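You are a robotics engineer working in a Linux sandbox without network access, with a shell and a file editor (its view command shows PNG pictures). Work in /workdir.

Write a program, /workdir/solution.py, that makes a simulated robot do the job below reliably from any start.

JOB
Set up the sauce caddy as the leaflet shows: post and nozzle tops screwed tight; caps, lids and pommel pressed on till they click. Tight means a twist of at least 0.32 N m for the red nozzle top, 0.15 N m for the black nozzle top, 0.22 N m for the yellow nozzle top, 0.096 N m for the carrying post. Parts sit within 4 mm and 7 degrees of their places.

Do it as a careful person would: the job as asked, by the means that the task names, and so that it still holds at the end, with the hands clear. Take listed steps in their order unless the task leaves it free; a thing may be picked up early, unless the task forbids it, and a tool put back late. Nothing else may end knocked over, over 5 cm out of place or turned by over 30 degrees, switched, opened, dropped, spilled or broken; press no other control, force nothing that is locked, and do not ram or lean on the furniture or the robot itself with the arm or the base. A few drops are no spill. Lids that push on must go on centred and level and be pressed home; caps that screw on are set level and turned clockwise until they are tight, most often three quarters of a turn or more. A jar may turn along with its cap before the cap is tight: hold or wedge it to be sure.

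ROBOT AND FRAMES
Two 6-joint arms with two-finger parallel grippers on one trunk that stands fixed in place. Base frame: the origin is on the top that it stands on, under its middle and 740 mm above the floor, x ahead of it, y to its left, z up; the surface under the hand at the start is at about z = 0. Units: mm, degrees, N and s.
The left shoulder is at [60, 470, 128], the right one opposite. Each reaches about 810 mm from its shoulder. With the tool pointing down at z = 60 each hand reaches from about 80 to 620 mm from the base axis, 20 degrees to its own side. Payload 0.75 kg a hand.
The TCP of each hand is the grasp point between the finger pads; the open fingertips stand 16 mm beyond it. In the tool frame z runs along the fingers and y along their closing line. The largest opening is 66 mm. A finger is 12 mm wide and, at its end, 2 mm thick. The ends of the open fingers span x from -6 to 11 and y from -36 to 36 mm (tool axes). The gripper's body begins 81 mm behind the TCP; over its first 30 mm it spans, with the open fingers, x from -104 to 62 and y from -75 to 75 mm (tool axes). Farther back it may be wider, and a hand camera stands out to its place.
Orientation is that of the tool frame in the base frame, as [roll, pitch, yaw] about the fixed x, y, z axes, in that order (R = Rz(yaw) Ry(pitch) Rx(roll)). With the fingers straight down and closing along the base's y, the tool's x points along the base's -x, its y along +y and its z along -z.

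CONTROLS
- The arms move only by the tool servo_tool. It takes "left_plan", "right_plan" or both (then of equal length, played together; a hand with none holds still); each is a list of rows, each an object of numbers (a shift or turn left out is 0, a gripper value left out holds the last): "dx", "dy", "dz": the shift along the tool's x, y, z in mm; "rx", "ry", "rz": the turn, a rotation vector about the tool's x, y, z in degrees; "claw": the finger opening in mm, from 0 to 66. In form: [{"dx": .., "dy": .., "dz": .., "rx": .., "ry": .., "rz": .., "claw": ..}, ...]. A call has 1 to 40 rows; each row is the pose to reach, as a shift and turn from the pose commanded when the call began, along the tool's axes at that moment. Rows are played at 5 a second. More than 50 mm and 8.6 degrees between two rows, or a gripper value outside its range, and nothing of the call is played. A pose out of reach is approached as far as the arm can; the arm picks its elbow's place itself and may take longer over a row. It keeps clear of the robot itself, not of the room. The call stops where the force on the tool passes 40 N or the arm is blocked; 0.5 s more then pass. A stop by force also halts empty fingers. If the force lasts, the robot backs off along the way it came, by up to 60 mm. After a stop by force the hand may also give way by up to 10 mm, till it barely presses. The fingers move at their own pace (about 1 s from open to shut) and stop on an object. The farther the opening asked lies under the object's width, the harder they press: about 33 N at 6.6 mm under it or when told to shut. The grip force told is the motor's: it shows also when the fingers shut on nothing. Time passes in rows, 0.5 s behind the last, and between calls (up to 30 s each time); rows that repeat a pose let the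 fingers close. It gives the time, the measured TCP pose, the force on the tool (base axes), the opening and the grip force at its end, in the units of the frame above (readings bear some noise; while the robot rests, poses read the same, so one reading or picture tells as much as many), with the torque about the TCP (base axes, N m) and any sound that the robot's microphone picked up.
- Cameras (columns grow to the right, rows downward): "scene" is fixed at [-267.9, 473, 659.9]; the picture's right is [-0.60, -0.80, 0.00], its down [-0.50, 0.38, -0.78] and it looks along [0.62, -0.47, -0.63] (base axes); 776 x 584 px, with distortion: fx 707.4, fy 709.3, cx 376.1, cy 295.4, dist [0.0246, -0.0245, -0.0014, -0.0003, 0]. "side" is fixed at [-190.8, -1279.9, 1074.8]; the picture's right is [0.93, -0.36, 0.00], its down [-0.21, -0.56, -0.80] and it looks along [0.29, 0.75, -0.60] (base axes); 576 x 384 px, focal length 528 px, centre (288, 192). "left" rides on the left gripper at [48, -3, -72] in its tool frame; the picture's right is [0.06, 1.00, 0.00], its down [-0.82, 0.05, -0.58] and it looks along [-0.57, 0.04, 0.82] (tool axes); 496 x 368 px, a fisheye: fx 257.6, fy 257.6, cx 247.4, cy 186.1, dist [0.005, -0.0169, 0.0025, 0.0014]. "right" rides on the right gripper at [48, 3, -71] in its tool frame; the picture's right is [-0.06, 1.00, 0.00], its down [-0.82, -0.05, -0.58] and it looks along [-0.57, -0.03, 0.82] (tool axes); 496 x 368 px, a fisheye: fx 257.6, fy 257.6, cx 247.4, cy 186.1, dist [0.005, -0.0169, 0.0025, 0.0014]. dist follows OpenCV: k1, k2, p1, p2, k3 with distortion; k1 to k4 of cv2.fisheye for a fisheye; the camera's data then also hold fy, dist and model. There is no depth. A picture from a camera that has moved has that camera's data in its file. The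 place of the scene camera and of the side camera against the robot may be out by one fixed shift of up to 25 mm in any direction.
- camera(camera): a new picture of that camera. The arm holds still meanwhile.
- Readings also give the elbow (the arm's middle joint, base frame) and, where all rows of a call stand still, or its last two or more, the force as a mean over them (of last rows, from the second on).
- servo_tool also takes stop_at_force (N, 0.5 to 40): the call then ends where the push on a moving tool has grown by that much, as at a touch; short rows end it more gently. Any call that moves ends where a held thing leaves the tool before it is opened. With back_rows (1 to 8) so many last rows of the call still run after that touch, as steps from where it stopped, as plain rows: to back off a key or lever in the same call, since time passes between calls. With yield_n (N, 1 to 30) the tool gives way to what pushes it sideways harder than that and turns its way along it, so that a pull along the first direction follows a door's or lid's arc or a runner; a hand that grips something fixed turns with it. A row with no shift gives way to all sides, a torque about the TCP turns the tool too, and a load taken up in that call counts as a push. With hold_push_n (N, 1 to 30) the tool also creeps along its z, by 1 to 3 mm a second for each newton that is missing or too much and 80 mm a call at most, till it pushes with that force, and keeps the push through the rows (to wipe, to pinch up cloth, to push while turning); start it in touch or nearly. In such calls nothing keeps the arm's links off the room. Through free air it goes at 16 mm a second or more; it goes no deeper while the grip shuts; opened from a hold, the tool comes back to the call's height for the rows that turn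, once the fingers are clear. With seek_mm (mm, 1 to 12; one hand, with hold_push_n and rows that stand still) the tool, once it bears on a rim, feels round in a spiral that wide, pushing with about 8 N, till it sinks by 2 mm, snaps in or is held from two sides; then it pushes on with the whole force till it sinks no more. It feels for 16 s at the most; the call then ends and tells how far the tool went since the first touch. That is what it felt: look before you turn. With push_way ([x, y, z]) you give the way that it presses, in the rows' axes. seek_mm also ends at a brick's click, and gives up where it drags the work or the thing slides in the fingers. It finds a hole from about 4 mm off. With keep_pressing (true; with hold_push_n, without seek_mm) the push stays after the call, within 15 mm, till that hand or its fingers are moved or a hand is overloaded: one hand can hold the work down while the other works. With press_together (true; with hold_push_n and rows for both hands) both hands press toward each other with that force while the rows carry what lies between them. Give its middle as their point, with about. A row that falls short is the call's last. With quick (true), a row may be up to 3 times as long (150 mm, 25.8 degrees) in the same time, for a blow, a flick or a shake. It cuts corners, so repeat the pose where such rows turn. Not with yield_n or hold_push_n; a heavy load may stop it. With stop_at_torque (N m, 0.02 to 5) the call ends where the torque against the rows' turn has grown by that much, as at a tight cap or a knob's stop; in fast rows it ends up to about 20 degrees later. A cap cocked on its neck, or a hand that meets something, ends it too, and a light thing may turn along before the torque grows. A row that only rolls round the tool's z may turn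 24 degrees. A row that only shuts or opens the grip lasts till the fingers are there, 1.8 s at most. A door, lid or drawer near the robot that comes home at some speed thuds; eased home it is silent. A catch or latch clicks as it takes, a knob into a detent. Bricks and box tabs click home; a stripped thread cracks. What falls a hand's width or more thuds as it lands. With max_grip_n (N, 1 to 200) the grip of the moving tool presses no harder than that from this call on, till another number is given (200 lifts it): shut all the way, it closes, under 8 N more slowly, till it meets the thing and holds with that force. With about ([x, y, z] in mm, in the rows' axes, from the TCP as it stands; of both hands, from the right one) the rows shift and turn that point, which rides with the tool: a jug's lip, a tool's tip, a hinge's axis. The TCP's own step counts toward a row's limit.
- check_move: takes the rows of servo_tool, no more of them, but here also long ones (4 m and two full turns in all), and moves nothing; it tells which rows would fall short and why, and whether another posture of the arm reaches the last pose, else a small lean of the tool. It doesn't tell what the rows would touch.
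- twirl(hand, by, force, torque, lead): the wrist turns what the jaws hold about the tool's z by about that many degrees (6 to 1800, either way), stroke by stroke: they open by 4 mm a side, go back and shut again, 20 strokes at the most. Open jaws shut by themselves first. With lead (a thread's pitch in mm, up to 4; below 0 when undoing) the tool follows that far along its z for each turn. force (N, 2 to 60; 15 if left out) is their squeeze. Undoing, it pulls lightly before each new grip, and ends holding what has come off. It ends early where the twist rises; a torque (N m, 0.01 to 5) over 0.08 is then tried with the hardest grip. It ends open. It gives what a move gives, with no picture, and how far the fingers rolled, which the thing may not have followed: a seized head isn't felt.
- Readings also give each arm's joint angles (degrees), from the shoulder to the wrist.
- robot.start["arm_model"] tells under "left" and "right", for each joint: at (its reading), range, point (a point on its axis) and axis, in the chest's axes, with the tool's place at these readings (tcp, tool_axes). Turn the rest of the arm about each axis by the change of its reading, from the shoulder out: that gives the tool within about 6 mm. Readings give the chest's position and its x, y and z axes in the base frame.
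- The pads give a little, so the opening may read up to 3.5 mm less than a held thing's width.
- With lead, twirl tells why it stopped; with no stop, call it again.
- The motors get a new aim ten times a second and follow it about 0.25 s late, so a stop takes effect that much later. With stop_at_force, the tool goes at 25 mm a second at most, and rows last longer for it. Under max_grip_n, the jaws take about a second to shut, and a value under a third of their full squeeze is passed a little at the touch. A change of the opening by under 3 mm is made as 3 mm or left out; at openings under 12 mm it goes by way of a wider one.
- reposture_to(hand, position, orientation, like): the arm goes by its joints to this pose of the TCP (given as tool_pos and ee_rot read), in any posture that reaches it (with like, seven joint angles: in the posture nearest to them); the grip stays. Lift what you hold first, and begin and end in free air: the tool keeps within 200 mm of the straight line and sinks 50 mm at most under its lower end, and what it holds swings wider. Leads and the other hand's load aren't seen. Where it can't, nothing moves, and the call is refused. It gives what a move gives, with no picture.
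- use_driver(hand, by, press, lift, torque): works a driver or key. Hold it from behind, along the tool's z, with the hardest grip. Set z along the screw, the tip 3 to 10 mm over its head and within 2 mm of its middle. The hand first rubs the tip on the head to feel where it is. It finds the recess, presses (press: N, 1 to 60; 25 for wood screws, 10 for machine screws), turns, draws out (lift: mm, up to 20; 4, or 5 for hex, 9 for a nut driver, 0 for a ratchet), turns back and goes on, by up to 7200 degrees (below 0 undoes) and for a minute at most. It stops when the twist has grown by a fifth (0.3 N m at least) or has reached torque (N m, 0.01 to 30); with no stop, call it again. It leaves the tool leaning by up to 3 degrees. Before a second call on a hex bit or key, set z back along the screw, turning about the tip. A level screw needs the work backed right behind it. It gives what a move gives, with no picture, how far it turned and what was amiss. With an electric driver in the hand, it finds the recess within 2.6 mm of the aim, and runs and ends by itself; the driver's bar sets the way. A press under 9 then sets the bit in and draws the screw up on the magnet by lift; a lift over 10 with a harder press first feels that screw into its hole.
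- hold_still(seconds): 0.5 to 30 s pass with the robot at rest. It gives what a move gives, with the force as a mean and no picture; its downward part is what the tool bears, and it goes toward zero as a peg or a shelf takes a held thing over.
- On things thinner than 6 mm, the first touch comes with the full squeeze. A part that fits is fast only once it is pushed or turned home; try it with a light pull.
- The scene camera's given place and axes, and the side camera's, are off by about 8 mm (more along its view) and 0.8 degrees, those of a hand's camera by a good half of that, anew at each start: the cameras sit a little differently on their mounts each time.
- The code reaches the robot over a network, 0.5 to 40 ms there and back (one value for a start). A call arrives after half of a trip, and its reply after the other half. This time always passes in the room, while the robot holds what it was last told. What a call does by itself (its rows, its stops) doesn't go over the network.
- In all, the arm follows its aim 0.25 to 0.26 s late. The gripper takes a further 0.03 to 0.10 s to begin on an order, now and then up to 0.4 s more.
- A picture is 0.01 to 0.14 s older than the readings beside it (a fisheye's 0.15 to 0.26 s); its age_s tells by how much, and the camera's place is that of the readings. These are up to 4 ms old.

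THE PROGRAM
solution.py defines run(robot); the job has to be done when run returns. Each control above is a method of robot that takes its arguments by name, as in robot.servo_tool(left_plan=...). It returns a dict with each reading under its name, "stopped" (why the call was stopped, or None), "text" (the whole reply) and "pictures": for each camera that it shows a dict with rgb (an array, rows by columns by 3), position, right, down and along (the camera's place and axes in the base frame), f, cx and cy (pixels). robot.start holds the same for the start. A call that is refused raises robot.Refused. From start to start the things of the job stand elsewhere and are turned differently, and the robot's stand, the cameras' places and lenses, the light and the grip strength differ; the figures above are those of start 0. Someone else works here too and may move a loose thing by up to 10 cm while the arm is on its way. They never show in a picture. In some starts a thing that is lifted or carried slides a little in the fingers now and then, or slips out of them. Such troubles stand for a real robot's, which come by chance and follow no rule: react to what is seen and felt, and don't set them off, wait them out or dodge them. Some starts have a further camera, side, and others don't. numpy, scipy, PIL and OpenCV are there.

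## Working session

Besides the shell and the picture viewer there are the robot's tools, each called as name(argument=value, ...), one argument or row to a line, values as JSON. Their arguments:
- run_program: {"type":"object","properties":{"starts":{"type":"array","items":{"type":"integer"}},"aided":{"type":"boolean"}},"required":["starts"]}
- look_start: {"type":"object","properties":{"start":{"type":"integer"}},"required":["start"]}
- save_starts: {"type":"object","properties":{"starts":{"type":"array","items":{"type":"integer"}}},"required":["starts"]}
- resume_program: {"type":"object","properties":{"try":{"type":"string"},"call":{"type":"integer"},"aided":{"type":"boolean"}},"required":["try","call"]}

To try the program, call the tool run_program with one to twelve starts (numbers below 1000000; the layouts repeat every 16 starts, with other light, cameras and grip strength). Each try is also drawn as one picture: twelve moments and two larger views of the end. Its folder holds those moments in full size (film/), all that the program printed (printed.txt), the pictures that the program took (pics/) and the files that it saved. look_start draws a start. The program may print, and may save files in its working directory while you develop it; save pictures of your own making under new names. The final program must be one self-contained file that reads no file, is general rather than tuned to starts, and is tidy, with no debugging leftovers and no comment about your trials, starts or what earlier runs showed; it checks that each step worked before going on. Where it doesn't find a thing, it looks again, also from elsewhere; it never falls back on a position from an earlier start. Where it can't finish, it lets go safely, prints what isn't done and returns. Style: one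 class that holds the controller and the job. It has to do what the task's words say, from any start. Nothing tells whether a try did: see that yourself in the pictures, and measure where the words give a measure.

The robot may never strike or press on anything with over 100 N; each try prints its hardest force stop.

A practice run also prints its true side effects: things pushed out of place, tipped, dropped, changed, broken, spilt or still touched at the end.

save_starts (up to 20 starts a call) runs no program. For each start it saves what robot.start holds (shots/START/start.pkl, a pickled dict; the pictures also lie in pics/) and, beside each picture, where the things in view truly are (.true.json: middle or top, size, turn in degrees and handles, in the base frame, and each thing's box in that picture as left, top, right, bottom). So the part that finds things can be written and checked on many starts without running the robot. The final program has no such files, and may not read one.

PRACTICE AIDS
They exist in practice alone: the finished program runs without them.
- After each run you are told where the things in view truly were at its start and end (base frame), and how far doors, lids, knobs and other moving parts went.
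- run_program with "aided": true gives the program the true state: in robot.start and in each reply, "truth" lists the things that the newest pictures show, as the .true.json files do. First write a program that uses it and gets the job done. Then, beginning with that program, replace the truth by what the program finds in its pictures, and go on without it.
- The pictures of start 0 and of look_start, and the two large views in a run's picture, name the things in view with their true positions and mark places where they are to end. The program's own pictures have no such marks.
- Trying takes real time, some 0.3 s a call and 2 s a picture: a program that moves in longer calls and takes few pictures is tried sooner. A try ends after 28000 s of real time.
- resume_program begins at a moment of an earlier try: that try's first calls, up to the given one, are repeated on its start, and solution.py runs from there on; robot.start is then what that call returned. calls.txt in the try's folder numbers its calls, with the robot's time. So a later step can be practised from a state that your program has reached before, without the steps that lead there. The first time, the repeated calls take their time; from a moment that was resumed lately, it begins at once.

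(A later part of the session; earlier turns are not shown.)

```bash
cd /workdir; cat src/f_steps.py
```

```text
from e_job import *

TIGHT = {'post': 0.096, 'red nozzle': 0.32, 'black nozzle': 0.15, 'yellow nozzle': 0.22}
# How high over the foot of its carrier each kind of part sits, once it is home.
SEAT = {'nozzle': 102, 'cap': 30, 'lid': 35, 'pommel': 158}
# For each kind of part, the heights over its place at which it would catch on a rim and at
# which it is surely past that rim, and how far off the middle it may be.
ENTRY = {'post': (11, 6, 2.5), 'bottle': (28, 23, 2.0), 'nozzle': (12, 8.5, 1.2), 'cap': (14, 9, 1.2),
         'pot': (14, 9, 1.5), 'lid': (9, 6, 1.0), 'spoon': (30, 23, 1.5), 'pommel': (13, 8, 1.2)}
SPOON_LEANS = [(lean, lean) for lean in range(24, 73, 6)]


def canted(ring, way, angle):
    """The pose of a bottle that is tipped in its ring, over the edge of its foot."""
    foot = ring - min(2.5, angle / 2.5) * way + RADIUS['bottle'] * np.sin(np.radians(angle)) * EZ
    return pose(foot, about(np.cross(EZ, way), angle))


class Job(Handle):
    # ------------------------------------------------------------ setting parts on their places

    def place_of(self, part):
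        if part.carrier is None:
            return carry(self.plate, np.array([part.place]))[0]
        return self.parts[part.carrier].frame[:3, 3] + SEAT[part.kind] * EZ

    def base_of(self, part):
        """The place on the plate over which a part belongs."""
        return self.place_of(part) if part.carrier is None else self.base_of(self.parts[part.carrier])

    def sight(self, part, view):
        """Corrects where, seen from above, a part and those under it stand on the caddy."""
        base, offsets = self.base_of(part), level_grid(4, 1)
        spots = base + (part.frame[2, 3] - base[2]) * EZ + offsets[np.hypot(*offsets[:, :2].T) < 4.2]
        rough = best_trial(part, pose(spots, part.frame[:3, :3]), [view], [self.usable(view, part)])[1]
        score, frame = self.best_fit(part, view, [part.frame, rough], [1, 1, 0.1, 0.01, 0.01, 0.01])
        if score > 0.5 and level_distance(frame[:3, 3], base) < 5.5:
            shift = pose((frame - part.frame)[:3, 3] * [1, 1, 0])
            for other in self.standing_about():
                if other is part or other.placed and level_distance(middle(other), frame[:3, 3]) < 15:
                    other.frame = shift @ other.frame
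        return score

    def lookout(self, hand, part, over):
        """A pose near over from which fingers and held part leave the carrier in plain view."""
        arm, carrier = self.arms[hand], self.parts[part.carrier]
        shifts = (level_grid(75, 25) + np.array([0, 20, 45, 75, 110])[:, None, None] * EZ).reshape(-1, 3)
        tools = pose(shifts) @ over
        view = SimpleNamespace(**{**vars(arm.view), 'camera': arm.mount})
        free = 1 - silhouette(view, finger_bodies(self.gap(hand)) + bodies(part, part.in_hand), 6)
        free[:25] = free[-25:] = free[:, :60] = free[:, -60:] = 0
        points = carry(inverse(tools) @ carrier.frame, skin(carrier.kind, 20, 3))
        hidden = 1 - sample(free, project(view, points)).mean(1)
        costs = 25 * hidden + np.linalg.norm(shifts, axis=1) / 25
        return tools[(costs + self.rate(hand, tools, self.gap(hand), self.load(hand))).argmin()]

    def size_up(self, hand, part, over):
        """Measures the held part, and its carrier, and brings the tool to the pose over."""
        carrier = None if part.carrier == 'post' else self.parts.get(part.carrier)
        self.travel(hand, over if carrier is None else self.lookout(hand, part, over))
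        view = self.look(hand)
        self.check_hold(hand, view)
        if carrier is not None:
            if self.sight(carrier, view) < 0.3:
                raise Trouble(f'the {carrier.name} is not in its place')
            self.travel(hand, over, rest=0)

    def insert(self, part, go_home):
        """Takes a part and lowers it past the rim of its place; go_home does the rest of the way.

        Where it lands on the rim, or does not get home, it is tried next where the opening then
        most likely is. Gives the hand, which still holds the part.
        """
        rim, entered, play = ENTRY[part.kind]
        hover, *stages = [40, 34.5, 29, 24.5, 20] if part.kind == 'spoon' else [rim + 5, entered - 3]
        hand, goal = self.fetch(part, self.place_of(part), SPOON_LEANS if part.kind == 'spoon' else LEANS)
        offsets = level_grid(4 * play, play / 3)
        chances = (1 + np.sum(offsets ** 2, axis=1) / (1.3 * play) ** 2) ** -2.5

        def fits(spots):
            return np.exp(-(level_distance(spots[..., None, :], offsets) / play) ** 4)

        def tool_at(offset):
            return pose(self.place_of(part) + offset, goal[:3, :3]) @ inverse(part.in_hand)

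        self.clicked = False
        for _ in range(5):
            self.size_up(hand, part, tool_at((hover + 9) * EZ))
            for _ in range(3):
                offset = offsets[(fits(offsets) @ chances).argmax()]
                tool, foot = tool_at(offset), part.in_hand[:3, 3]
                self.settle(hand, raised(tool, hover), foot, within=(0.6, 0.6, 2.5), tries=6)
                spot = offset + self.miss(hand, tool, foot)
                miss = self.lower(hand, tool, stages)
                print('   entered', offset, spot, miss)
                past_rim = miss[2] < entered or self.clicked
                if past_rim and go_home(hand, pose(miss * [1, 1, 0]) @ tool):
                    return hand
                chances *= 1 - 0.8 * fits(spot)
                self.slide(hand, raised(tool, hover + 7), rest=1)
                if past_rim:
                    break
        raise Trouble(f'the {part.name} does not go in')

    def come_off(self, hand, part, rise):
        """Draws the open fingers up off a part on the caddy, and checks that it stays there.

        They first dip a little, which frees a fingertip that has caught in the part's wall.
        """
        tool = self.tool(hand)
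        for dip in (6, 10):
            self.slide(hand, raised(tool, -dip), 4, free=False, rest=1)
            self.slide(hand, raised(tool, rise), rest=1)
            if self.sight(part, self.look(hand)) > 0.38:
                return
        raise Trouble(f'the {part.name} does not sit in its place')

    def sink(self, hand, tool):
        """Lowers the held part till it bears on its place; tells whether it got that far."""
        kind = self.arms[hand].held.kind
        heights = {'spoon': [10, 4, -1.5], 'nozzle': [3], 'post': [-1]}.get(kind, [-1.5])
        miss = self.lower(hand, tool, heights, 3 if kind in ('nozzle', 'post') else 6)
        print('   down', miss)
        return miss[2] < ENTRY[kind][1] * (1 if kind in ('nozzle', 'post') else 0.7)

    def stand_in(self, part):
        """Stands a bottle or pot in its ring, or a spoon in its socket."""
        hand = self.insert(part, self.sink)
        axes = (self.tool(hand) @ part.in_hand)[:3, :3]
        self.release(hand, pose(self.place_of(part), swing(axes[:, 2], EZ) @ axes))
        self.refit(part, self.look(hand), 5)
        part.placed = True

    def set_on_thread(self, part):
        hand = self.insert(part, self.sink)
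        self.let_go(hand, pose(self.place_of(part) + 5 * EZ * (part.kind == 'nozzle')))
        part.placed = True

    def press(self, hand, tool):
        """Pushes harder and harder toward this pose of the tool; tells whether something clicked."""
        self.slide(hand, raised(tool, 1), 3, free=False)
        for force in (6, 11, 16, 21, 26, 31, 36):
            height = self.miss(hand, tool)[2]
            print('   press', force, self.miss(hand, tool), self.now[hand + '_force'], self.clicked)
            if self.clicked or height < -8:
                break
            self.bear(hand, raised(tool, height), -force * EZ, rest=2)
        return self.clicked

    def press_on(self, part):
        """Sets a cap, lid or pommel on its carrier and presses it with the fingers round it.

        The pommel may slide through the fingers first; then it is left on its pin.
        """
        hand = self.insert(part, lambda hand, tool: self.press(hand, tool) or part.kind == 'pommel')
        self.let_go(hand, pose(self.place_of(part)))
        part.placed, part.clicked = True, self.clicked
        self.come_off(hand, part, 22)
        if not part.clicked:
            raise Trouble(f'the {part.name} did not click')

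    def press_from_above(self, part):
        """Presses a part that sits on its carrier home with the shut fingertips."""
        top = part.frame[:3, 3] + HEIGHT[part.kind] * EZ
        tools = pose(top, facing(*(a.ravel() for a in np.meshgrid(YAWS, (0, 12, -12, 24))))) @ pose(-16.5 * EZ)
        ignore = [other for other in self.standing_about() if level_distance(middle(other), top) < 15]
        costs = {hand: self.rate(hand, tools, 0, ignore=ignore) + self.rate(hand, raised(tools, 25), OPEN)
                 + 30 * np.hypot(*tools[:, :2, 2].T) for hand in SIDE}
        hand = min(SIDE, key=lambda h: costs[h].min())
        tool = tools[costs[hand].argmin()]
        self.travel(hand, raised(tool, 25), claw=OPEN)
        self.claw(hand, 0, max_grip_n=200)
        self.settle(hand, raised(tool, 9), 16 * EZ, within=(0.8, 0.8, 2))
        self.clicked = False
        part.clicked |= self.press(hand, tool)
        self.slide(hand, raised(tool, 30), claw=OPEN)
        if not part.clicked:
            raise Trouble(f'the {part.name} did not click')

    # ------------------------------------------------------------ screwing

    def around(self, hand, part, height, yaw):
        """Upright tool poses whose pads are at this height of an upright part."""
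        return self.within_reach(hand, pose(part.frame[:3, 3] + height * EZ, facing(yaw)) @ pose(-PAD))

    def reach_round(self, part, height):
        """Brings the open hand that has most room for turning round a part."""
        tools = {hand: self.around(hand, part, height, YAWS) for hand in SIDE}
        costs = {hand: np.minimum(self.rate(hand, tools[hand], GRIP_WIDTH[part.kind] + 12, ignore=[part]), 99)
                 + 200 * np.hypot(*tools[hand][:, :2, 2].T) for hand in SIDE}
        hand = min(SIDE, key=lambda h: costs[h].mean() + 2 * self.arms[h].parked)
        tool = tools[hand][(costs[hand] + 2 * self.effort(hand, tools[hand])).argmin()]
        if np.linalg.norm(self.miss(hand, tool)) > 15:
            self.travel(hand, self.within_reach(hand, raised(tool, 15)), claw=opening_for(part.kind))
        self.settle(hand, tool, within=(1.5, 1.5, 3), tries=3)
        return hand

    def regrip(self, hand, part, height, rolled, squeeze):
        """Opens the fingers a little, rolls them to this angle, and grips the part again."""
        tool = self.around(hand, part, height, heading(-self.tool(hand)[:3, 0]))
        self.bear(hand, tool, 0 * EZ, claw=GRIP_WIDTH[part.kind] + 12, rest=2)
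        self.roll(hand, rolled - self.rolled(hand), 24)
        tool = self.around(hand, part, height, heading(-self.tool(hand)[:3, 0]))
        self.settle(hand, tool, within=(0.8, 0.8, 1.8), tries=4)
        if abs(self.claw(hand, 0, max_grip_n=squeeze) - GRIP_WIDTH[part.kind] + 1.5) > 3:
            raise Trouble(f'the {part.name} is not between the fingers')

    def stroke(self, hand, part, height, squeeze, push, torque):
        """Turns a part clockwise as far as the wrist goes; tells whether it ran freely."""
        self.regrip(hand, part, height, -145, squeeze)
        if push:
            self.bear(hand, self.tool(hand), -push * EZ)
        return self.roll(hand, 145 - self.rolled(hand), 12, stop_at_torque=torque)

    def tighten(self, hand, part, steps):
        """Turns the gripped part on in small steps; tells whether it got tight."""
        twists, wanted = [0.0], 1.25 * TIGHT[part.name] + 0.07
        for _ in range(steps):
            self.roll(hand, 4, 4, rest=3)
            twists.append(self.twist(hand))
            if np.mean(twists[-2:]) > wanted and len(twists) > 2:
                self.roll(hand, 4, 4, rest=3)
                print('   twists', np.round(100 * np.array(twists + [self.twist(hand)])))
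                return True
        print('   twists', np.round(100 * np.array(twists)))
        return False

    def screw_post(self, post):
        hand = self.reach_round(post, 115)
        for _ in range(9):
            if not self.stroke(hand, post, 115, 15, 0, 0.1):
                self.regrip(hand, post, 115, min(self.rolled(hand), 40), 200)
                if self.tighten(hand, post, 20):
                    self.claw(hand, opening_for('post'))
                    return
        raise Trouble('the post does not get tight')

    def wedging(self, hand, nozzle, bottle, ring):
        """The way to cant a bottle, and the grip on its top, that leave most room for turning."""
        inward = unit((shoulder(hand) - self.origin(hand) - ring) * [1, 1, 0])
        grips = pose((SEAT['nozzle'] + 8) * EZ, facing(YAWS)) @ pose(-PAD)
        load, choices = (nozzle, pose(PAD + 8 * EZ, DOWN)), []
        for way in about(EZ, YAWS)[..., 0]:
            costs = np.max([self.rate(hand, canted(ring, way, angle) @ grips, 40, load, [bottle])
                            for angle in (3, 10, 18)], axis=0)
            costs = np.max([np.roll(costs, k) for k in range(5)], axis=0) + 0.01 * costs
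            choices.append((costs.min() - 3 * way @ inward, way, grips[costs.argmin()]))
        cost, way, grip = min(choices, key=first)
        if np.isinf(cost):
            raise Trouble(f'there is no room to wedge the {bottle.name}')
        return way, grip

    def tighten_wedged(self, hand, nozzle, bottle):
        """Cants the bottle till it jams in its ring, tightens its top, and sets it upright again."""
        ring = self.place_of(bottle)
        way, grip = self.wedging(hand, nozzle, bottle, ring)
        self.regrip(hand, nozzle, 8, -SIDE[hand] * self.joints_for(hand, pose(ring) @ grip)[5], 200)
        self.slide(hand, canted(ring, way, 11) @ grip, 5, free=False)
        for angle in (12.5, 14.5):
            self.bear(hand, canted(ring, way, angle) @ grip, 4 * way - 4 * EZ, rest=1)
            print('   cant', angle, self.miss(hand, canted(ring, way, angle) @ grip), way)
            tight = self.tighten(hand, nozzle, 7)
            tool = about(np.cross(EZ, way), -angle) @ self.tool(hand)[:3, :3]
            grip = inverse(pose(ring)) @ self.around(hand, nozzle, 8, heading(-tool[:, 0]))
            if tight:
                break
        self.slide(hand, raised(pose(ring) @ grip, 2), 5, free=False)
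        self.slide(hand, raised(pose(ring) @ grip, -1), 3, free=False)
        return tight

    def screw_nozzle(self, nozzle):
        """Runs a top down under a push that keeps its bottle still, then tightens it."""
        bottle = self.parts[nozzle.carrier]
        bottle.frame = pose(self.place_of(bottle))
        nozzle.frame = pose(self.place_of(nozzle) + 5 * EZ)
        hand = self.reach_round(nozzle, 8)
        for count in range(7):
            free = self.stroke(hand, nozzle, 8, 200, 12, 0.15)
            nozzle.frame = pose(self.place_of(nozzle) + max(0, 3 - 2 * count) * EZ)
            if (count >= 2 or not free) and self.tighten_wedged(hand, nozzle, bottle):
                self.bear(hand, self.tool(hand), 0 * EZ, claw=opening_for('nozzle'), rest=3)
                nozzle.frame = pose(self.place_of(nozzle))
                self.come_off(hand, nozzle, 18)
                return
        raise Trouble(f'the {nozzle.name} does not get tight')

    # ------------------------------------------------------------ the job

    def mount(self, part):
        if part.kind in ('post', 'nozzle'):
            if not part.placed:
                self.set_on_thread(part)
            (self.screw_post if part.kind == 'post' else self.screw_nozzle)(part)
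        elif part.carrier is not None:
            (self.press_from_above if part.placed else self.press_on)(part)
        elif not part.placed:
            self.stand_in(part)
        part.done = True

    def put_back(self, hand):
        """Sets the held post or spoon in its holder again."""
        part = self.arms[hand].held
        tool = part.frame @ inverse(part.in_hand)
        self.slide(hand, raised(self.tool(hand), 35))
        self.travel(hand, raised(tool, 45))
        for _ in range(5):
            self.settle(hand, raised(tool, 33), part.in_hand[:3, 3], within=(0.7, 0.7, 3))
            if self.lower(hand, tool, range(25, -1, -5))[2] < 9:
                break
        self.release(hand, part.stand)

    def put_aside(self, hand):
        """Sets the held part down on a free spot, lying or standing as it is."""
        part = self.arms[hand].held
        frame = self.tool(hand) @ part.in_hand
        axis = np.sign(frame[2, 2]) * EZ if abs(frame[2, 2]) > 0.5 else unit(frame[:3, 2] * [1, 1, 0])
        axes = about(EZ, YAWS) @ swing(frame[:3, 2], axis) @ frame[:3, :3]
        lowest = (np.vstack(BODIES[part.kind]) @ axes[0, 2]).min()
        tools = np.vstack([pose(spot - lowest * EZ - HEIGHT[part.kind] / 2 * axes[:, :, 2] * [1, 1, 0], axes)
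                           for spot in self.free_spots(part, 120 * SIDE[hand], 8)]) @ inverse(part.in_hand)
        costs = self.rate(hand, tools, opening_for(part.kind)) + self.effort(hand, tools)
        self.slide(hand, raised(self.tool(hand), 25))
        self.set_down(hand, tools[(costs + self.whim * self.dice.random(len(costs))).argmin()])

    def free_hands(self):
        """Leaves both hands empty, open and clear of what they worked on."""
        for hand, arm in self.arms.items():
            if arm.held is not None:
                (self.put_aside if arm.held.stand is None else self.put_back)(hand)
            elif not arm.parked:
                if arm.adrift:
                    self.bear(hand, self.tool(hand), 0 * EZ)
                if self.clearance(hand, self.joints(hand)[None], self.gap(hand))[0] < 4:
                    self.bear(hand, self.tool(hand), 0 * EZ, claw=min(OPEN, self.gap(hand) + 18), rest=3)
                    backs = self.tool(hand) @ pose(np.array([-30 * EZ, -15 * EZ, 30 * EX, 0 * EZ]))
                    self.slide(hand, backs[self.rate(hand, backs, self.gap(hand)).argmin()])

    def recover(self, part):
        """Frees the hands and finds out where the part has got to."""
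        self.free_hands()
        if part.frame is not None and part.carrier in (None, *self.done()):
            place = self.place_of(part)
            if level_distance(part.frame[:3, 3], place) < 25:
                last, part.frame, part.placed = part.frame, pose(place + 2 * EZ), True
                if self.sight(part, self.look_from(self.viewpoint(middle(part), 170, slant=25))) > 0.5:
                    part.frame = raised(part.frame, -2)
                    return
                part.frame, part.placed, part.clicked = last, False, False
        self.find(part)

    def persist(self, step, part, attempts):
        """Does a step on a part; where that goes wrong, again and in other ways."""
        for attempt in range(attempts):
            self.whim = 3.0 * attempt
            try:
                if attempt or part.frame is None or any(arm.held for arm in self.arms.values()):
                    self.recover(part)
                return step(part)
            except (Trouble, ValueError) as trouble:
                print(f'{part.name}: {trouble}')
        with contextlib.suppress(Trouble, ValueError):
            self.free_hands()

    def done(self):
        return [part.name for part in self.parts.values() if part.done]

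    def work(self):
        """Does the job, and takes up once more at the end what did not work at first."""
        self.survey()
        *rest, pommel = self.parts.values()
        for part in 2 * rest + [pommel]:
            if part.done or part.carrier not in (None, *self.done()):
                continue
            if part.kind in ('post', 'bottle'):
                for low in self.parts.values():
                    if low.kind in ('nozzle', 'cap') and not low.placed:
                        self.persist(self.prepare, low, 3)
            self.persist(self.mount, part, 6)

    def finish(self):
        """Takes the hands away; gives the names of the parts that are not on."""
        for attempt in range(3):
            self.whim = 3.0 * attempt
            with contextlib.suppress(Trouble, ValueError):
                self.free_hands()
                for hand, arm in self.arms.items():
                    if not arm.parked:
                        self.park(hand)
                break
        return [part.name for part in self.parts.values() if not part.done]


def run(robot):
    job = Job(robot)
    try:
        job.work()
    except (Trouble, ValueError) as trouble:
        print(f'Cannot go on: {trouble}.')
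    missing = job.finish()
    print(f'Not done: {", ".join(missing)}.' if missing else 'The caddy is set up.')
```

```bash
cd /workdir; cat src/e_job.py
```

```text
from d_move import *

GRIP_HEIGHT = {'post': 108, 'bottle': 76, 'nozzle': 8, 'cap': 10.5, 'pot': 34, 'lid': 7.5,
               'spoon': 54, 'pommel': 22.5}
LYING_GRIP = {'post': 85, 'bottle': 60, 'nozzle': 8, 'cap': 11, 'pot': 24, 'lid': 6, 'spoon': 50,
              'pommel': 22.5}
YAWS = np.arange(0, 360, 15.0)
SPOON_YAWS = np.arange(60, 121, 3.0)  # the fingers close across the flat of the bowl
LEANS = [(lean, lean) for lean in (0, 12, -12, 24, -24, 36, -36, 48, -48)]
TIPPING = [(43, -37), (-37, 43)]
# Where each camera looks to find the loose things: x, y and the way it faces.
SURVEY = {'left': [(60, 400, 70), (130, 230, 0), (40, 130, -80), (-30, 320, -170), (-170, 260, -170)],
          'right': [(80, -280, 0), (40, -110, 80), (-30, -300, 170), (-190, -260, 170)]}
IN_HOLDER = [0.7, 0.7, 0.3, 0.3, 0.3, 0.1]  # how far a part may shift and turn there
NO_WAY = SimpleNamespace(cost=np.inf)


def cost(way):
    return way.cost


def opening_for(kind):
    return min(OPEN, GRIP_WIDTH[kind] + 22.0)


def approach_to(part):
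    """From where, in the tool's frame, the open fingers close in on a part."""
    if part.kind == 'post' and part.frame[2, 2] > 0.7:
        return pose(34 * EX)
    return pose(-(50 if part.kind == 'bottle' else 38) * EZ)


def heading(vector):
    return np.degrees(np.arctan2(vector[1], vector[0]))


class Handle(Move):
    # ------------------------------------------------------------ looking round

    def rate(self, hand, tools, gap, load=None, ignore=()):
        """A cost for each tool pose: high near limits and things, infinite where it won't do."""
        q = self.joints_for(hand, tools)
        room = joint_room(q)
        costs = np.full(len(q), np.inf)
        if (room > 0).any():
            space = self.clearance(hand, q[room > 0], gap, load, ignore)
            costs[room > 0] = np.where(space > 2, 40 * np.maximum(0, 1 - space / 12) ** 2, np.inf)
        stretched = (np.maximum(0, 55 - q[:, 2]) / 10) ** 2
        return costs + 12 * np.maximum(0, 1 - room / 12) + stretched

    def effort(self, hand, tools):
        moves = abs(self.joints_for(hand, tools) - self.joints(hand)).max(-1)
        return moves / 40 + self.arms[hand].parked

    def viewpoint(self, target, distance, hands=tuple(SIDE), yaw=None, slant=8, extra=0.0):
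        """A hand and a pose from which its camera looks at the target, so far from the vertical."""
        yaws, leans = (a.ravel() for a in np.meshgrid(YAWS, (0, -12, 12, 24, 36)))
        axes, off = facing(yaws, leans), np.clip(slant - leans, 12, 45)
        best = NO_WAY
        for hand in hands:
            seen_at = self.arms[hand].mount[:3, 3] + distance * about(EY, -off)[..., 2]
            tools = pose(target - (axes @ seen_at[..., None])[..., 0], axes)
            costs = self.rate(hand, tools, OPEN, self.load(hand))
            costs += abs(leans + off - slant) / 6 + abs(leans) / 30 + self.effort(hand, tools) / 3
            costs += extra + self.whim * self.dice.random(len(costs))
            if yaw is not None:
                costs += abs((yaws - yaw + 180) % 360 - 180) / 8
            best = min(best, SimpleNamespace(cost=costs.min(), hand=hand, tool=tools[costs.argmin()]),
                       key=cost)
        return best

    def look_from(self, way):
        if np.isinf(way.cost):
            raise Trouble('there is no place to look from')
        self.travel(way.hand, way.tool, claw=OPEN)
        return self.look(way.hand)

    def overview(self, hand):
        """Pictures of all the table on a hand's side."""
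        stray = 10 * self.whim * self.dice.uniform(-1, 1, (len(SURVEY[hand]), 3)) * [1, 1, 0]
        return [self.look_from(self.viewpoint([x, y, 0] + shift, 385 - 6 * self.whim, [hand], yaw))
                for (x, y, yaw), shift in zip(SURVEY[hand], stray)]

    def table_spots(self, hand):
        spots = np.mgrid[-380:290:4.0, -560:620:4.0, 0:1].reshape(3, -1).T
        return spots[(spots[:, 1] * SIDE[hand] > -60)
                     & (spots[:, 0] + self.origin(hand)[0] > -110)]

    def survey(self):
        """Calibrates both arms on the tray and finds the loose parts."""
        views = {}
        for hand in SIDE:
            self.anchor(hand)
            self.slide(hand, pose([min(0, 225 - self.reading(hand)[0, 3]), 0, 0]) @ self.tool(hand), 35)
        for hand, side in SIDE.items():
            start = np.array([230, 200 * side, 330]) - self.origin(hand)
            self.travel(hand, pose(start, DOWN), claw=OPEN)
            views[hand] = [self.look(hand)] + self.overview(hand)
            self.park(hand)
            for view in views[hand]:
                self.place_view(view)
        for part in self.parts.values():
            if part.frame is None:
                hand = 'left' if part.colour in SAUCES else 'right'
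                score, frame = self.search(part, views[hand], self.table_spots(hand))
                part.frame = frame if score > 0.4 else None

    def find(self, part):
        """Looks for a part round where it was last seen, and then all over the table."""
        if part.stand is not None:
            view = self.look_from(self.viewpoint(middle(part, part.stand), 200, slant=50))
            if self.best_fit(part, view, [part.stand], IN_HOLDER)[0] > 0.25:
                part.frame = part.stand
                return
        if part.frame is not None:
            part.last_seen = middle(part) * [1, 1, 0]
        part.frame, part.sure, part.seen_close = None, False, False
        if part.last_seen is not None:
            centre, views, yaw = part.last_seen, [], None
            for distance, enough in ((330, 0.7), (270, 0.5)):
                views.append(self.look_from(self.viewpoint(centre, distance, yaw=yaw, slant=20)))
                score, frame = self.search(part, views, centre + level_grid(170, 4.0), True)
                if score > enough:
                    part.frame = frame
                    return
                yaw = heading(views[0].tool[:3, 0])
        for hand in sorted(SIDE, key=lambda h: (h == 'left') != (part.colour in SAUCES)):
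            score, frame = self.search(part, self.overview(hand), self.table_spots(hand), True)
            if score > 0.45:
                part.frame = frame
                return
        raise Trouble(f'the {part.name} is nowhere to be seen')

    def best_fit(self, part, view, frames, spread, axes=np.eye(3), pivot=None):
        """Fits the part's outline from each of these poses; gives the best score and its pose."""
        usable, found = self.usable(view, part), []
        if part.colour == 'black':
            view = shaded(view, bodies(part, frames[0]), usable)
        for k, frame in enumerate(frames):
            frame, score = fit_part(part, frame, [view], [usable], spread, axes, (8, 6, 4, 3, 3), pivot)
            if part.colour != 'grey':
                score = (score + agreement(part, frame, [view], [usable])) / 2
            found.append((score - 0.03 * (k > 0), frame))
        return max(found, key=first)

    def refit(self, part, view, radius=12.0):
        """Corrects where a loose part is from a near view; tells whether it points as it did.

        In the nearest views, those with a small radius, the hand's shadow may half hide it.
        """
        axis = part.frame[:3, 2]
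        if part.colour == 'grey':
            score, frame = self.best_fit(part, view, [part.frame], IN_HOLDER)
        else:
            axes = [axis] if abs(axis[2]) > 0.7 else about(EZ, np.arange(-30, 31, 15)) @ axis
            if part.kind == 'cap' and radius > 8:
                axes = [EZ, *about(EZ, YAWS[:12])[..., 0]]
            score, frame = self.search_near(part, [view], [self.usable(view, part)], part.frame,
                                            axes, radius)
            if score < 0.45:
                if not part.seen_close:
                    part.missed_at.append(middle(part))
                elif radius < 8 and score > 0.2:
                    return True
                raise Trouble(f'the {part.name} is not where it was')
            part.seen_close = True
        if part.kind == 'cap':
            outward, squareness, light = near_end(frame, view, self.usable(view, part))
            clear = score > 0.55 and squareness > 0.55 and not 0.68 < light < 0.82
            part.sure = clear or part.sure and abs(axis @ frame[:3, 2]) > 0.75
            if frame[:3, 2] @ (outward * (light - 0.75) if clear else axis) < 0:
                frame = frame @ pose(HEIGHT['cap'] * EZ, DOWN)
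        part.frame = pose(frame[:3, 3], swing(axis, frame[:3, 2]) @ part.frame[:3, :3])
        part.score = score
        return axis @ frame[:3, 2] > 0.9

    def inspect(self, cap):
        """Looks at the ends of a tip cap, to learn which of them is open."""
        for tried in range(3):
            axis = cap.frame[:3, 2]
            if cap.sure:
                return
            if abs(axis[2]) > 0.7:
                yaws, slant = [None if tried == 0 else 120 * tried], 22
            else:
                yaws, slant = [heading(axis), heading(-axis)], 52
            ways = [min((self.viewpoint(middle(cap), distance, yaw=yaw, slant=slant, extra=distance / 12)
                         for distance in (135, 170, 215)), key=cost) for yaw in yaws]
            ways = sorted((way for way in ways if way.cost < 45), key=cost)
            if ways:
                self.refit(cap, self.look_from(ways[tried % len(ways)]), 15)

    def check_hold(self, hand, view):
        """Measures how the held part lies in the fingers; a spoon shows too faintly for that."""
        part = self.arms[hand].held
        pads, grip = view.tool @ pose(PAD), pose(-PAD) @ part.in_hand

        def fitted(frames, turning):
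            return self.best_fit(part, view, frames, [0.6, 0.3, 0.6, 0.6 * turning, turning, 0.1],
                                 pads[:3, :3], inverse(grip)[:3, 3])

        def rough(tilts):
            x, z, tilt = (a.ravel() for a in np.meshgrid(np.arange(-6, 6.1), np.arange(-4, 12), tilts))
            trials = pads @ pose(np.stack([x, 0 * x, z], -1), about(EY, tilt)) @ grip
            return best_trial(part, trials, [view], [self.usable(view, part)], 0.008 * abs(tilt))[1]

        if part.kind == 'spoon':
            return
        if part.kind == 'post':
            score, frame = fitted([pads @ pose(down * EZ, about(EY, tilt)) @ grip
                                   for down in (0, 4, 8) for tilt in (0, -2, 2, -5, 5)], 0.5)
        else:
            guesses = [pads @ pose(shift) @ grip for shift in (0 * EZ, -4 * EX, 4 * EX, 4 * EZ - 2 * EX)]
            score, frame = fitted([*guesses, *raised(guesses[0], [-4, -8]), rough([0])], 0.04)
            tilted = fitted([rough([-12, -8, -4, 4, 8, 12])], 0.5)
            if tilted[0] > max(score + 0.12, 0.6):
                score, frame = tilted
        if score > 0.45:
            part.in_hand = inverse(view.tool) @ frame
        return score

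    # ------------------------------------------------------------ taking and setting down

    def plan(self, part, place, leans, judge=None):
        """The cheapest way to take a part and set it down on a place.

        leans are those of the tool, in pairs for taking and setting down. judge gives a cost
        to each way that the part's axis may then point.
        """
        best, axis = NO_WAY, part.frame[:3, 2]
        approach = approach_to(part)
        below = self.parts.get(part.carrier) if place[2] > PLATE_TOP else None
        keeps_its_turn = part.kind == 'spoon' and axis[2] > 0.7
        turns = SPOON_YAWS if keeps_its_turn else YAWS
        families = [turns] if abs(axis[2]) > 0.7 else [[heading(axis) + k] for k in (0, 180)]
        styles = [(False, 0), (True, 0)]  # whether the grip is a snug one, and its tilt about the part
        if part.kind == 'cap' and len(families) > 1:
            styles += [(True, 14), (True, -14)]
            families += [[heading(axis) + k] for k in (90, 270) if leans is not TIPPING]
        height = GRIP_HEIGHT[part.kind] if axis[2] > 0.7 else LYING_GRIP[part.kind]
        floor = np.vstack(bodies(part))[:, 2].min()

        def room(hand, tools, width, gap, rise, ignore):
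            costs = np.zeros(len(tools))
            for poses, opening in ((tools, gap), (tools @ approach, gap), (tools, width),
                                   (raised(tools, rise), width)):
                fine = np.isfinite(costs)
                costs[fine] = np.maximum(costs[fine], self.rate(hand, poses[fine], opening, ignore=ignore))
            return costs

        for (snug, tilt), (lean, lean_there), hand, yaws in itertools.product(styles, leans, SIDE, families):
            stray = self.dice.uniform(-6, 6) * (self.whim > 0 and snug)
            takes = pose(part.frame[:3, 3] + height * axis, about(axis, tilt) @ facing(yaws, lean + stray))
            takes = takes @ pose(-PAD - 2 * snug * EZ)
            by_its_ends = abs(takes[0, :3, 1] @ axis) > 0.7
            width = (HEIGHT if by_its_ends else GRIP_WIDTH)[part.kind]
            gap = min(width + 9, OPEN) if snug else opening_for(part.kind)
            takes = raised(takes, max(0, floor + 1.5 - carry(takes[0], self.hand_points(gap))[:, 2].min()))
            grips, axes = inverse(part.frame) @ takes, facing(turns, lean_there + stray)
            turned = axes @ grips[0, :3, :3].T
            liked = np.full(len(turns), abs(lean - 3) / 5 + 8 * by_its_ends + 12 * snug + abs(tilt) / 3)
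            liked += self.whim * self.dice.random() + (0 if judge is None else judge(turned[:, :, 2]))
            if liked.min() >= best.cost:
                continue
            lowest = (np.vstack(BODIES[part.kind]) @ turned[0, 2]).min()
            feet = place - lowest * EZ - HEIGHT[part.kind] / 2 * turned[:, :, 2] * [1, 1, 0]
            puts = pose(feet, turned) @ grips[0]
            take = room(hand, takes, width, gap, 28, [part]) + self.effort(hand, takes)
            if take.min() + liked.min() >= best.cost:
                continue
            take += self.whim * self.dice.random(len(take))
            put = room(hand, puts, width, opening_for(part.kind), 40, [part, below])
            rolls = [self.joints_for(hand, tools)[:, 5] for tools in (takes, puts)]
            costs = (take[:, None] + put + liked
                     + abs(rolls[0][:, None] - rolls[1]) / 60)
            if keeps_its_turn:
                costs = np.where(np.eye(len(turns)), costs + abs(turns - 90) / 4, np.inf)
            i, j = np.unravel_index(costs.argmin(), costs.shape)
            if costs[i, j] < best.cost:
                best = SimpleNamespace(cost=costs[i, j], hand=hand, grip=grips[i], gap=gap,
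                                       goal=puts[j] @ inverse(grips[i]))
        return best

    def towers(self):
        """The places of the tall parts on the caddy."""
        return carry(self.plate, np.array([part.place for part in self.parts.values()
                                           if part.kind in ('post', 'bottle')]))

    def free_spots(self, part, middle_y, count=4):
        """Level places near that y of the base with room for the part and a hand."""
        origin = self.origin('left')
        spots = np.mgrid[100:420:15.0, -330:331:15.0, 0:1].reshape(3, -1).T - origin * [1, 1, 0]
        size = max(RADIUS[part.kind], 0 if part.frame[2, 2] > 0.7 else HEIGHT[part.kind] / 2)
        floors = floor_at(spots[:, None] + (size + 14) * CIRCLE)
        spots[:, 2] = floors[:, 0]
        things = [(*fixture[:2], fixture[2] + fixture[3] / 2) for fixture in self.fixtures()]
        things += [(x - origin[0], y - origin[1], r + top / 2) for x, y, r, top in FEET]
        things += [(*middle(other)[:2], RADIUS[other.kind] + middle(other)[2])
                   for other in self.standing_about(part)]
        things = np.array(things + [(x, y, 100) for x, y, _ in self.towers()])
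        room = (np.linalg.norm(spots[:, None, :2] - things[:, :2], axis=-1) - things[:, 2]).min(1) - size
        merit = np.minimum(room, 70) - 0.3 * np.hypot(*(spots + origin - [170, middle_y, 0])[:, :2].T)
        merit[(np.ptp(floors, axis=1) > 0) | (room < 12)] = -np.inf
        best = []
        while len(best) < count and merit.max() > -np.inf:
            best.append(spots[merit.argmax()])
            merit[np.linalg.norm(spots - best[-1], axis=1) < 50] = -np.inf
        return best

    def hand_over(self, part, place, leans):
        """The cheapest way to set an upright part down where it can better be taken from."""
        best, frame = NO_WAY, part.frame
        for spot in self.free_spots(part, 0):
            way = self.plan(part, spot, LEANS)
            if way.cost < best.cost:
                part.frame = way.goal
                way.cost += self.plan(part, place, leans).cost
                part.frame = frame
                best = min(best, way, key=cost)
        return best

    def righting(self, part):
        """The next move that brings a part that lies, or stands on its head, nearer to upright."""
        side = np.sign(middle(part)[1] + self.origin('left')[1])
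        spots = self.free_spots(part, 0, 3) + self.free_spots(part, 150 * side, 2)

        def upward(axes):
            return np.where(axes[:, 2] > 0.9, 0, np.inf)

        def easy_to_tip(spot):
            grips = [pose(spot + RADIUS[part.kind] * EZ, facing(YAWS + 180 * (lean > 0), lean)) @ pose(-PAD)
                     for lean, _ in TIPPING]
            costs = np.array([self.rate(hand, tools, opening_for(part.kind), ignore=[part])
                              + 4 * (k > 0) for hand in SIDE for k, tools in enumerate(grips)])
            costs = np.max([np.roll(costs, k, 1) for k in (-1, 0, 1)], axis=0).min(0)
            return lambda axes: np.where(abs(axes[:, 2]) < 0.4,
                                         costs[np.round(heading(axes.T) / 15).astype(int)], np.inf)

        lies = abs(part.frame[2, 2]) < 0.7
        ways = [self.plan(part, spot, TIPPING, judge=upward) for spot in spots if lies]
        if min(ways + [NO_WAY], key=cost).cost > 16:
            for spot in spots:
                ways.append(self.plan(part, spot, LEANS if lies else TIPPING, judge=easy_to_tip(spot)))
                if np.isfinite(ways[-1].cost):
                    ways[-1].cost += 14
        return min(ways + [NO_WAY], key=cost)

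    def grip(self, hand, part):
        """Shuts the fingers on a part, which draws it into their middle."""
        centre = pose(HEIGHT[part.kind] / 2 * EZ)
        gap = self.claw(hand, 0, max_grip_n=200)
        grip = pose(-PAD) @ inverse(self.tool(hand)) @ part.frame
        by_its_ends = abs(grip[1, 2]) > 0.7
        width = (HEIGHT if by_its_ends else GRIP_WIDTH)[part.kind]
        if self.now['stopped'] or not -4.5 < gap - width < 2.5:
            raise Trouble(f'the fingers missed the {part.name}')
        square = unit(grip[:3, 2] * ([0, 1, 0] if by_its_ends else [1, 0, 1]))
        grip = pose(rotation=swing(grip[:3, 2], square)) @ grip @ centre
        grip[1, 3] = 0
        self.arms[hand].held, part.in_hand = part, pose(PAD) @ grip @ inverse(centre)

    def take(self, part, way):
        """Picks a part up; tells False, and leaves it, if it has turned meanwhile."""
        hand, grip, approach = way.hand, way.grip, approach_to(part)
        self.travel(hand, part.frame @ grip @ approach, claw=way.gap)
        if not self.refit(part, self.look(hand)):
            return False
        self.settle(hand, part.frame @ grip @ approach, within=(3, 3, 8), tries=2)
        self.slide(hand, raised(part.frame @ grip, 1.5))
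        self.settle(hand, raised(part.frame @ grip, 1.5), within=(1.5, 1.5, 2.5), tries=2)
        if not self.refit(part, self.look(hand), 6):
            self.slide(hand, self.tool(hand) @ approach)
            return False
        self.settle(hand, part.frame @ grip, within=(0.9, 0.9, 1.5), tries=4)
        self.grip(hand, part)
        self.slide(hand, raised(self.tool(hand), 30), 8)
        return True

    def let_go(self, hand, frame):
        """Opens the fingers on the held part, which is then thought to be at frame."""
        arm, part = self.arms[hand], self.arms[hand].held
        self.bear(hand, self.tool(hand), 0 * EZ, claw=opening_for(part.kind), rest=3)
        arm.held, part.in_hand, part.frame = None, None, frame

    def release(self, hand, frame):
        """Lets go and draws back."""
        part = self.arms[hand].held
        self.let_go(hand, frame)
        self.slide(hand, self.tool(hand) @ approach_to(part), rest=1)

    def lower(self, hand, tool, heights, step=5):
        """Lowers the held part from height to height over a pose of the tool, till it is held up.

        Gives how far its foot then is from where that pose would have it.
        """
        for height in heights:
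            self.slide(hand, raised(tool, height), step, free=False, rest=1)
            miss = self.miss(hand, tool, self.arms[hand].held.in_hand[:3, 3])
            if miss[2] > height + 3:
                break
        return miss

    def set_down(self, hand, tool):
        """Sets the held part on the floor under a pose of the tool."""
        part = self.arms[hand].held
        self.travel(hand, raised(tool, 22))
        self.check_hold(hand, self.look(hand))
        corners = np.vstack(bodies(part, tool @ part.in_hand))
        lowest = min(corners[:, 2].min(), carry(tool, FINGER_POINTS)[:, 2].min() - 1)
        self.slide(hand, raised(tool, floor_at(corners.mean(0)) - lowest - 1), 8, free=False)
        frame = self.tool(hand) @ part.in_hand
        axis = np.sign(frame[2, 2]) * EZ if abs(frame[2, 2]) > 0.7 else unit(frame[:3, 2] * [1, 1, 0])
        self.release(hand, resting(part.kind, middle(part, frame), axis))
        self.refit(part, self.look(hand))

    def shift(self, part, way):
        if self.take(part, way):
            self.set_down(way.hand, way.goal @ way.grip)

    def fetch(self, part, place, leans):
        """Takes a part so that it can be set on its place; gives the hand and the part's goal."""
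        for _ in range(9):
            if part.kind == 'cap':
                self.inspect(part)
            if part.frame[2, 2] > 0.7:
                way = self.plan(part, place, leans)
                direct = way.cost < 12 or part.stand is not None
                detour = way if direct else self.hand_over(part, place, leans)
                if way.cost < detour.cost + 4:
                    if self.take(part, way):
                        return way.hand, way.goal
                    continue
            else:
                detour = self.righting(part)
            if np.isinf(detour.cost):
                break
            self.shift(part, detour)
        raise Trouble(f'there is no way to take the {part.name}')

    def prepare(self, part):
        """Stands a low part upright, away from where post and bottles will bar the way to it."""
        for _ in range(4):
            if part.kind == 'cap':
                self.inspect(part)
            cramped = level_distance(self.towers(), middle(part)).min() < 105
            if part.frame[2, 2] < 0.7:
                ways = [self.righting(part)]
            else:
                ways = [self.plan(part, spot, LEANS) for spot in self.free_spots(part, 60) if cramped]
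            way = min(ways + [NO_WAY], key=cost)
            if way.cost > (90 if cramped else 35):
                return
            self.shift(part, way)
```

```bash
cd /workdir; ls runs/039_start20 | head -50; sed -n 255,300p runs/039_start20/out.txt | cut -c1-220; tail -30 runs/039_start20/printed.txt | cut -c1-200
```

```text
calls.txt
ck_black_bottle.pkl
ck_black_nozzle.pkl
ck_blue_lid.pkl
ck_blue_pot.pkl
ck_end.pkl
ck_first_spoon.pkl
ck_green_lid.pkl
ck_green_pot.pkl
ck_orange_lid.pkl
ck_orange_pot.pkl
ck_pommel.pkl
ck_post.pkl
ck_red_bottle.pkl
ck_red_cap.pkl
ck_red_nozzle.pkl
ck_second_spoon.pkl
ck_survey.pkl
ck_third_spoon.pkl
ck_trouble1010.pkl
ck_trouble1031.pkl
ck_trouble1044.pkl
ck_trouble501.pkl
ck_trouble612.pkl
ck_trouble640.pkl
ck_trouble661.pkl
ck_trouble670.pkl
ck_trouble677.pkl
ck_trouble95.pkl
ck_trouble952.pkl
ck_trouble982.pkl
ck_yellow_bottle.pkl
ck_yellow_cap.pkl
ck_yellow_nozzle.pkl
film
film.png
log.pkl
out.txt
pics
printed.txt
solution.py
  sight yellow nozzle -> 0.65 <[ 51.5 -44.7 117. ] z[ 0.   0.  57.3]> [578]
   entered [0. 0. 0.] [ 0.4  0.2 19.1] [ 0.9 -0.1  4.9]
   press 6 [0.2 0.4 1.8] [0.5, 2.6, 6.1] False
   press 11 [ 0.  -0.2  0.9] [1.9, 1.2, 10.1] False
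   [586 servo_tool] heard: snap
   press 16 [-0.1  0.  -0.1] [0.4, 0.2, 15.8] True
  sight yellow cap -> 0.81 <[ 51.6 -45.2 147. ] z[ 0.   0.  57.3]> [590]
MARK yellow_cap call 590 t=839.6
mount yellow cap -> None  [590]
>mount black cap [590] t=839.6
  inspect black cap -> None <[-141.   148.5    0.1] z[ 0.  -0.  57.3]> [590]
  >take black cap {cost=2.63 hand=right grip=<[ 0.4 -1.6 20.9] z[ -3.1  11.5 -56. ]> gap=36.00 goal=<[ 51.9  33.3 147. ] z[ 0.  -0.  57.3]>} [590] t=839.6
    refit black cap -> True 0.70 <[-140.6  146.2   -0.1] z[-0.  -0.  57.3]> [592]
    refit black cap -> True 0.72 <[-142.3  146.2   -0.1] z[-0.  -0.  57.3]> [595]
  take black cap -> True  [598]
  check_hold right -> 0.72 <[ 3.2 -0.  20.5] z[-12.   0. -56.]> [600]
  sight black nozzle -> 0.42 <[ 51.9  33.3 117. ] z[ 0.   0.  57.3]> [600]
   entered [0. 0. 0.] [-0.3  0.5 20. ] [-0.3 -0.7  6.1]
   press 6 [ 0.2 -0.4  1.6] [10.6, 16.7, 5.0] False
   [605 servo_tool] heard: snap
   press 11 [-0.5 -1.5  0.3] [-0.5, 1.0, 8.2] True
  sight black cap -> 0.00 <[ 51.8  33.5 147. ] z[ 0.   0.  57.3]> [609]
  sight black cap -> 0.00 <[ 51.9  33.4 147. ] z[ 0.   0.  57.3]> [612]
!mount black cap Trouble('the black cap does not sit in its place') [612]
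black cap: the black cap does not sit in its place
>recover black cap [612] t=864.9
MARK trouble612 call 612 t=864.9
  sight black cap -> 0.00 <[ 51.9  33.7 149. ] z[ 0.   0.  57.3]> [614]
  !find black cap Trouble('the black cap is nowhere to be seen') [640]
!recover black cap Trouble('the black cap is nowhere to be seen') [640]
black cap: the black cap is nowhere to be seen
>recover black cap [640] t=918.2
MARK trouble640 call 640 t=918.2
  find black cap -> None <[-57.2  13.3  22. ] z[-41.9  39.1   0. ]> [657]
recover black cap -> None  [657]
>mount black cap [657] t=955.2
    !refit black cap Trouble('the black cap is not where it was') [661]
  !inspect black cap Trouble('the black cap is not where it was') [661]
!mount black cap Trouble('the black cap is not where it was') [661]
black cap: the black cap is not where it was
>recover black cap [661] t=966.8
MARK trouble661 call 661 t=966.8
  find black cap -> None <[102.2 129.3  16. ] z[-13.7  55.6  -0. ]> [667]
recover black cap -> None  [667]
>mount black cap [667] t=982.5
    !refit black cap Trouble('the black cap is not where it was') [670]
```

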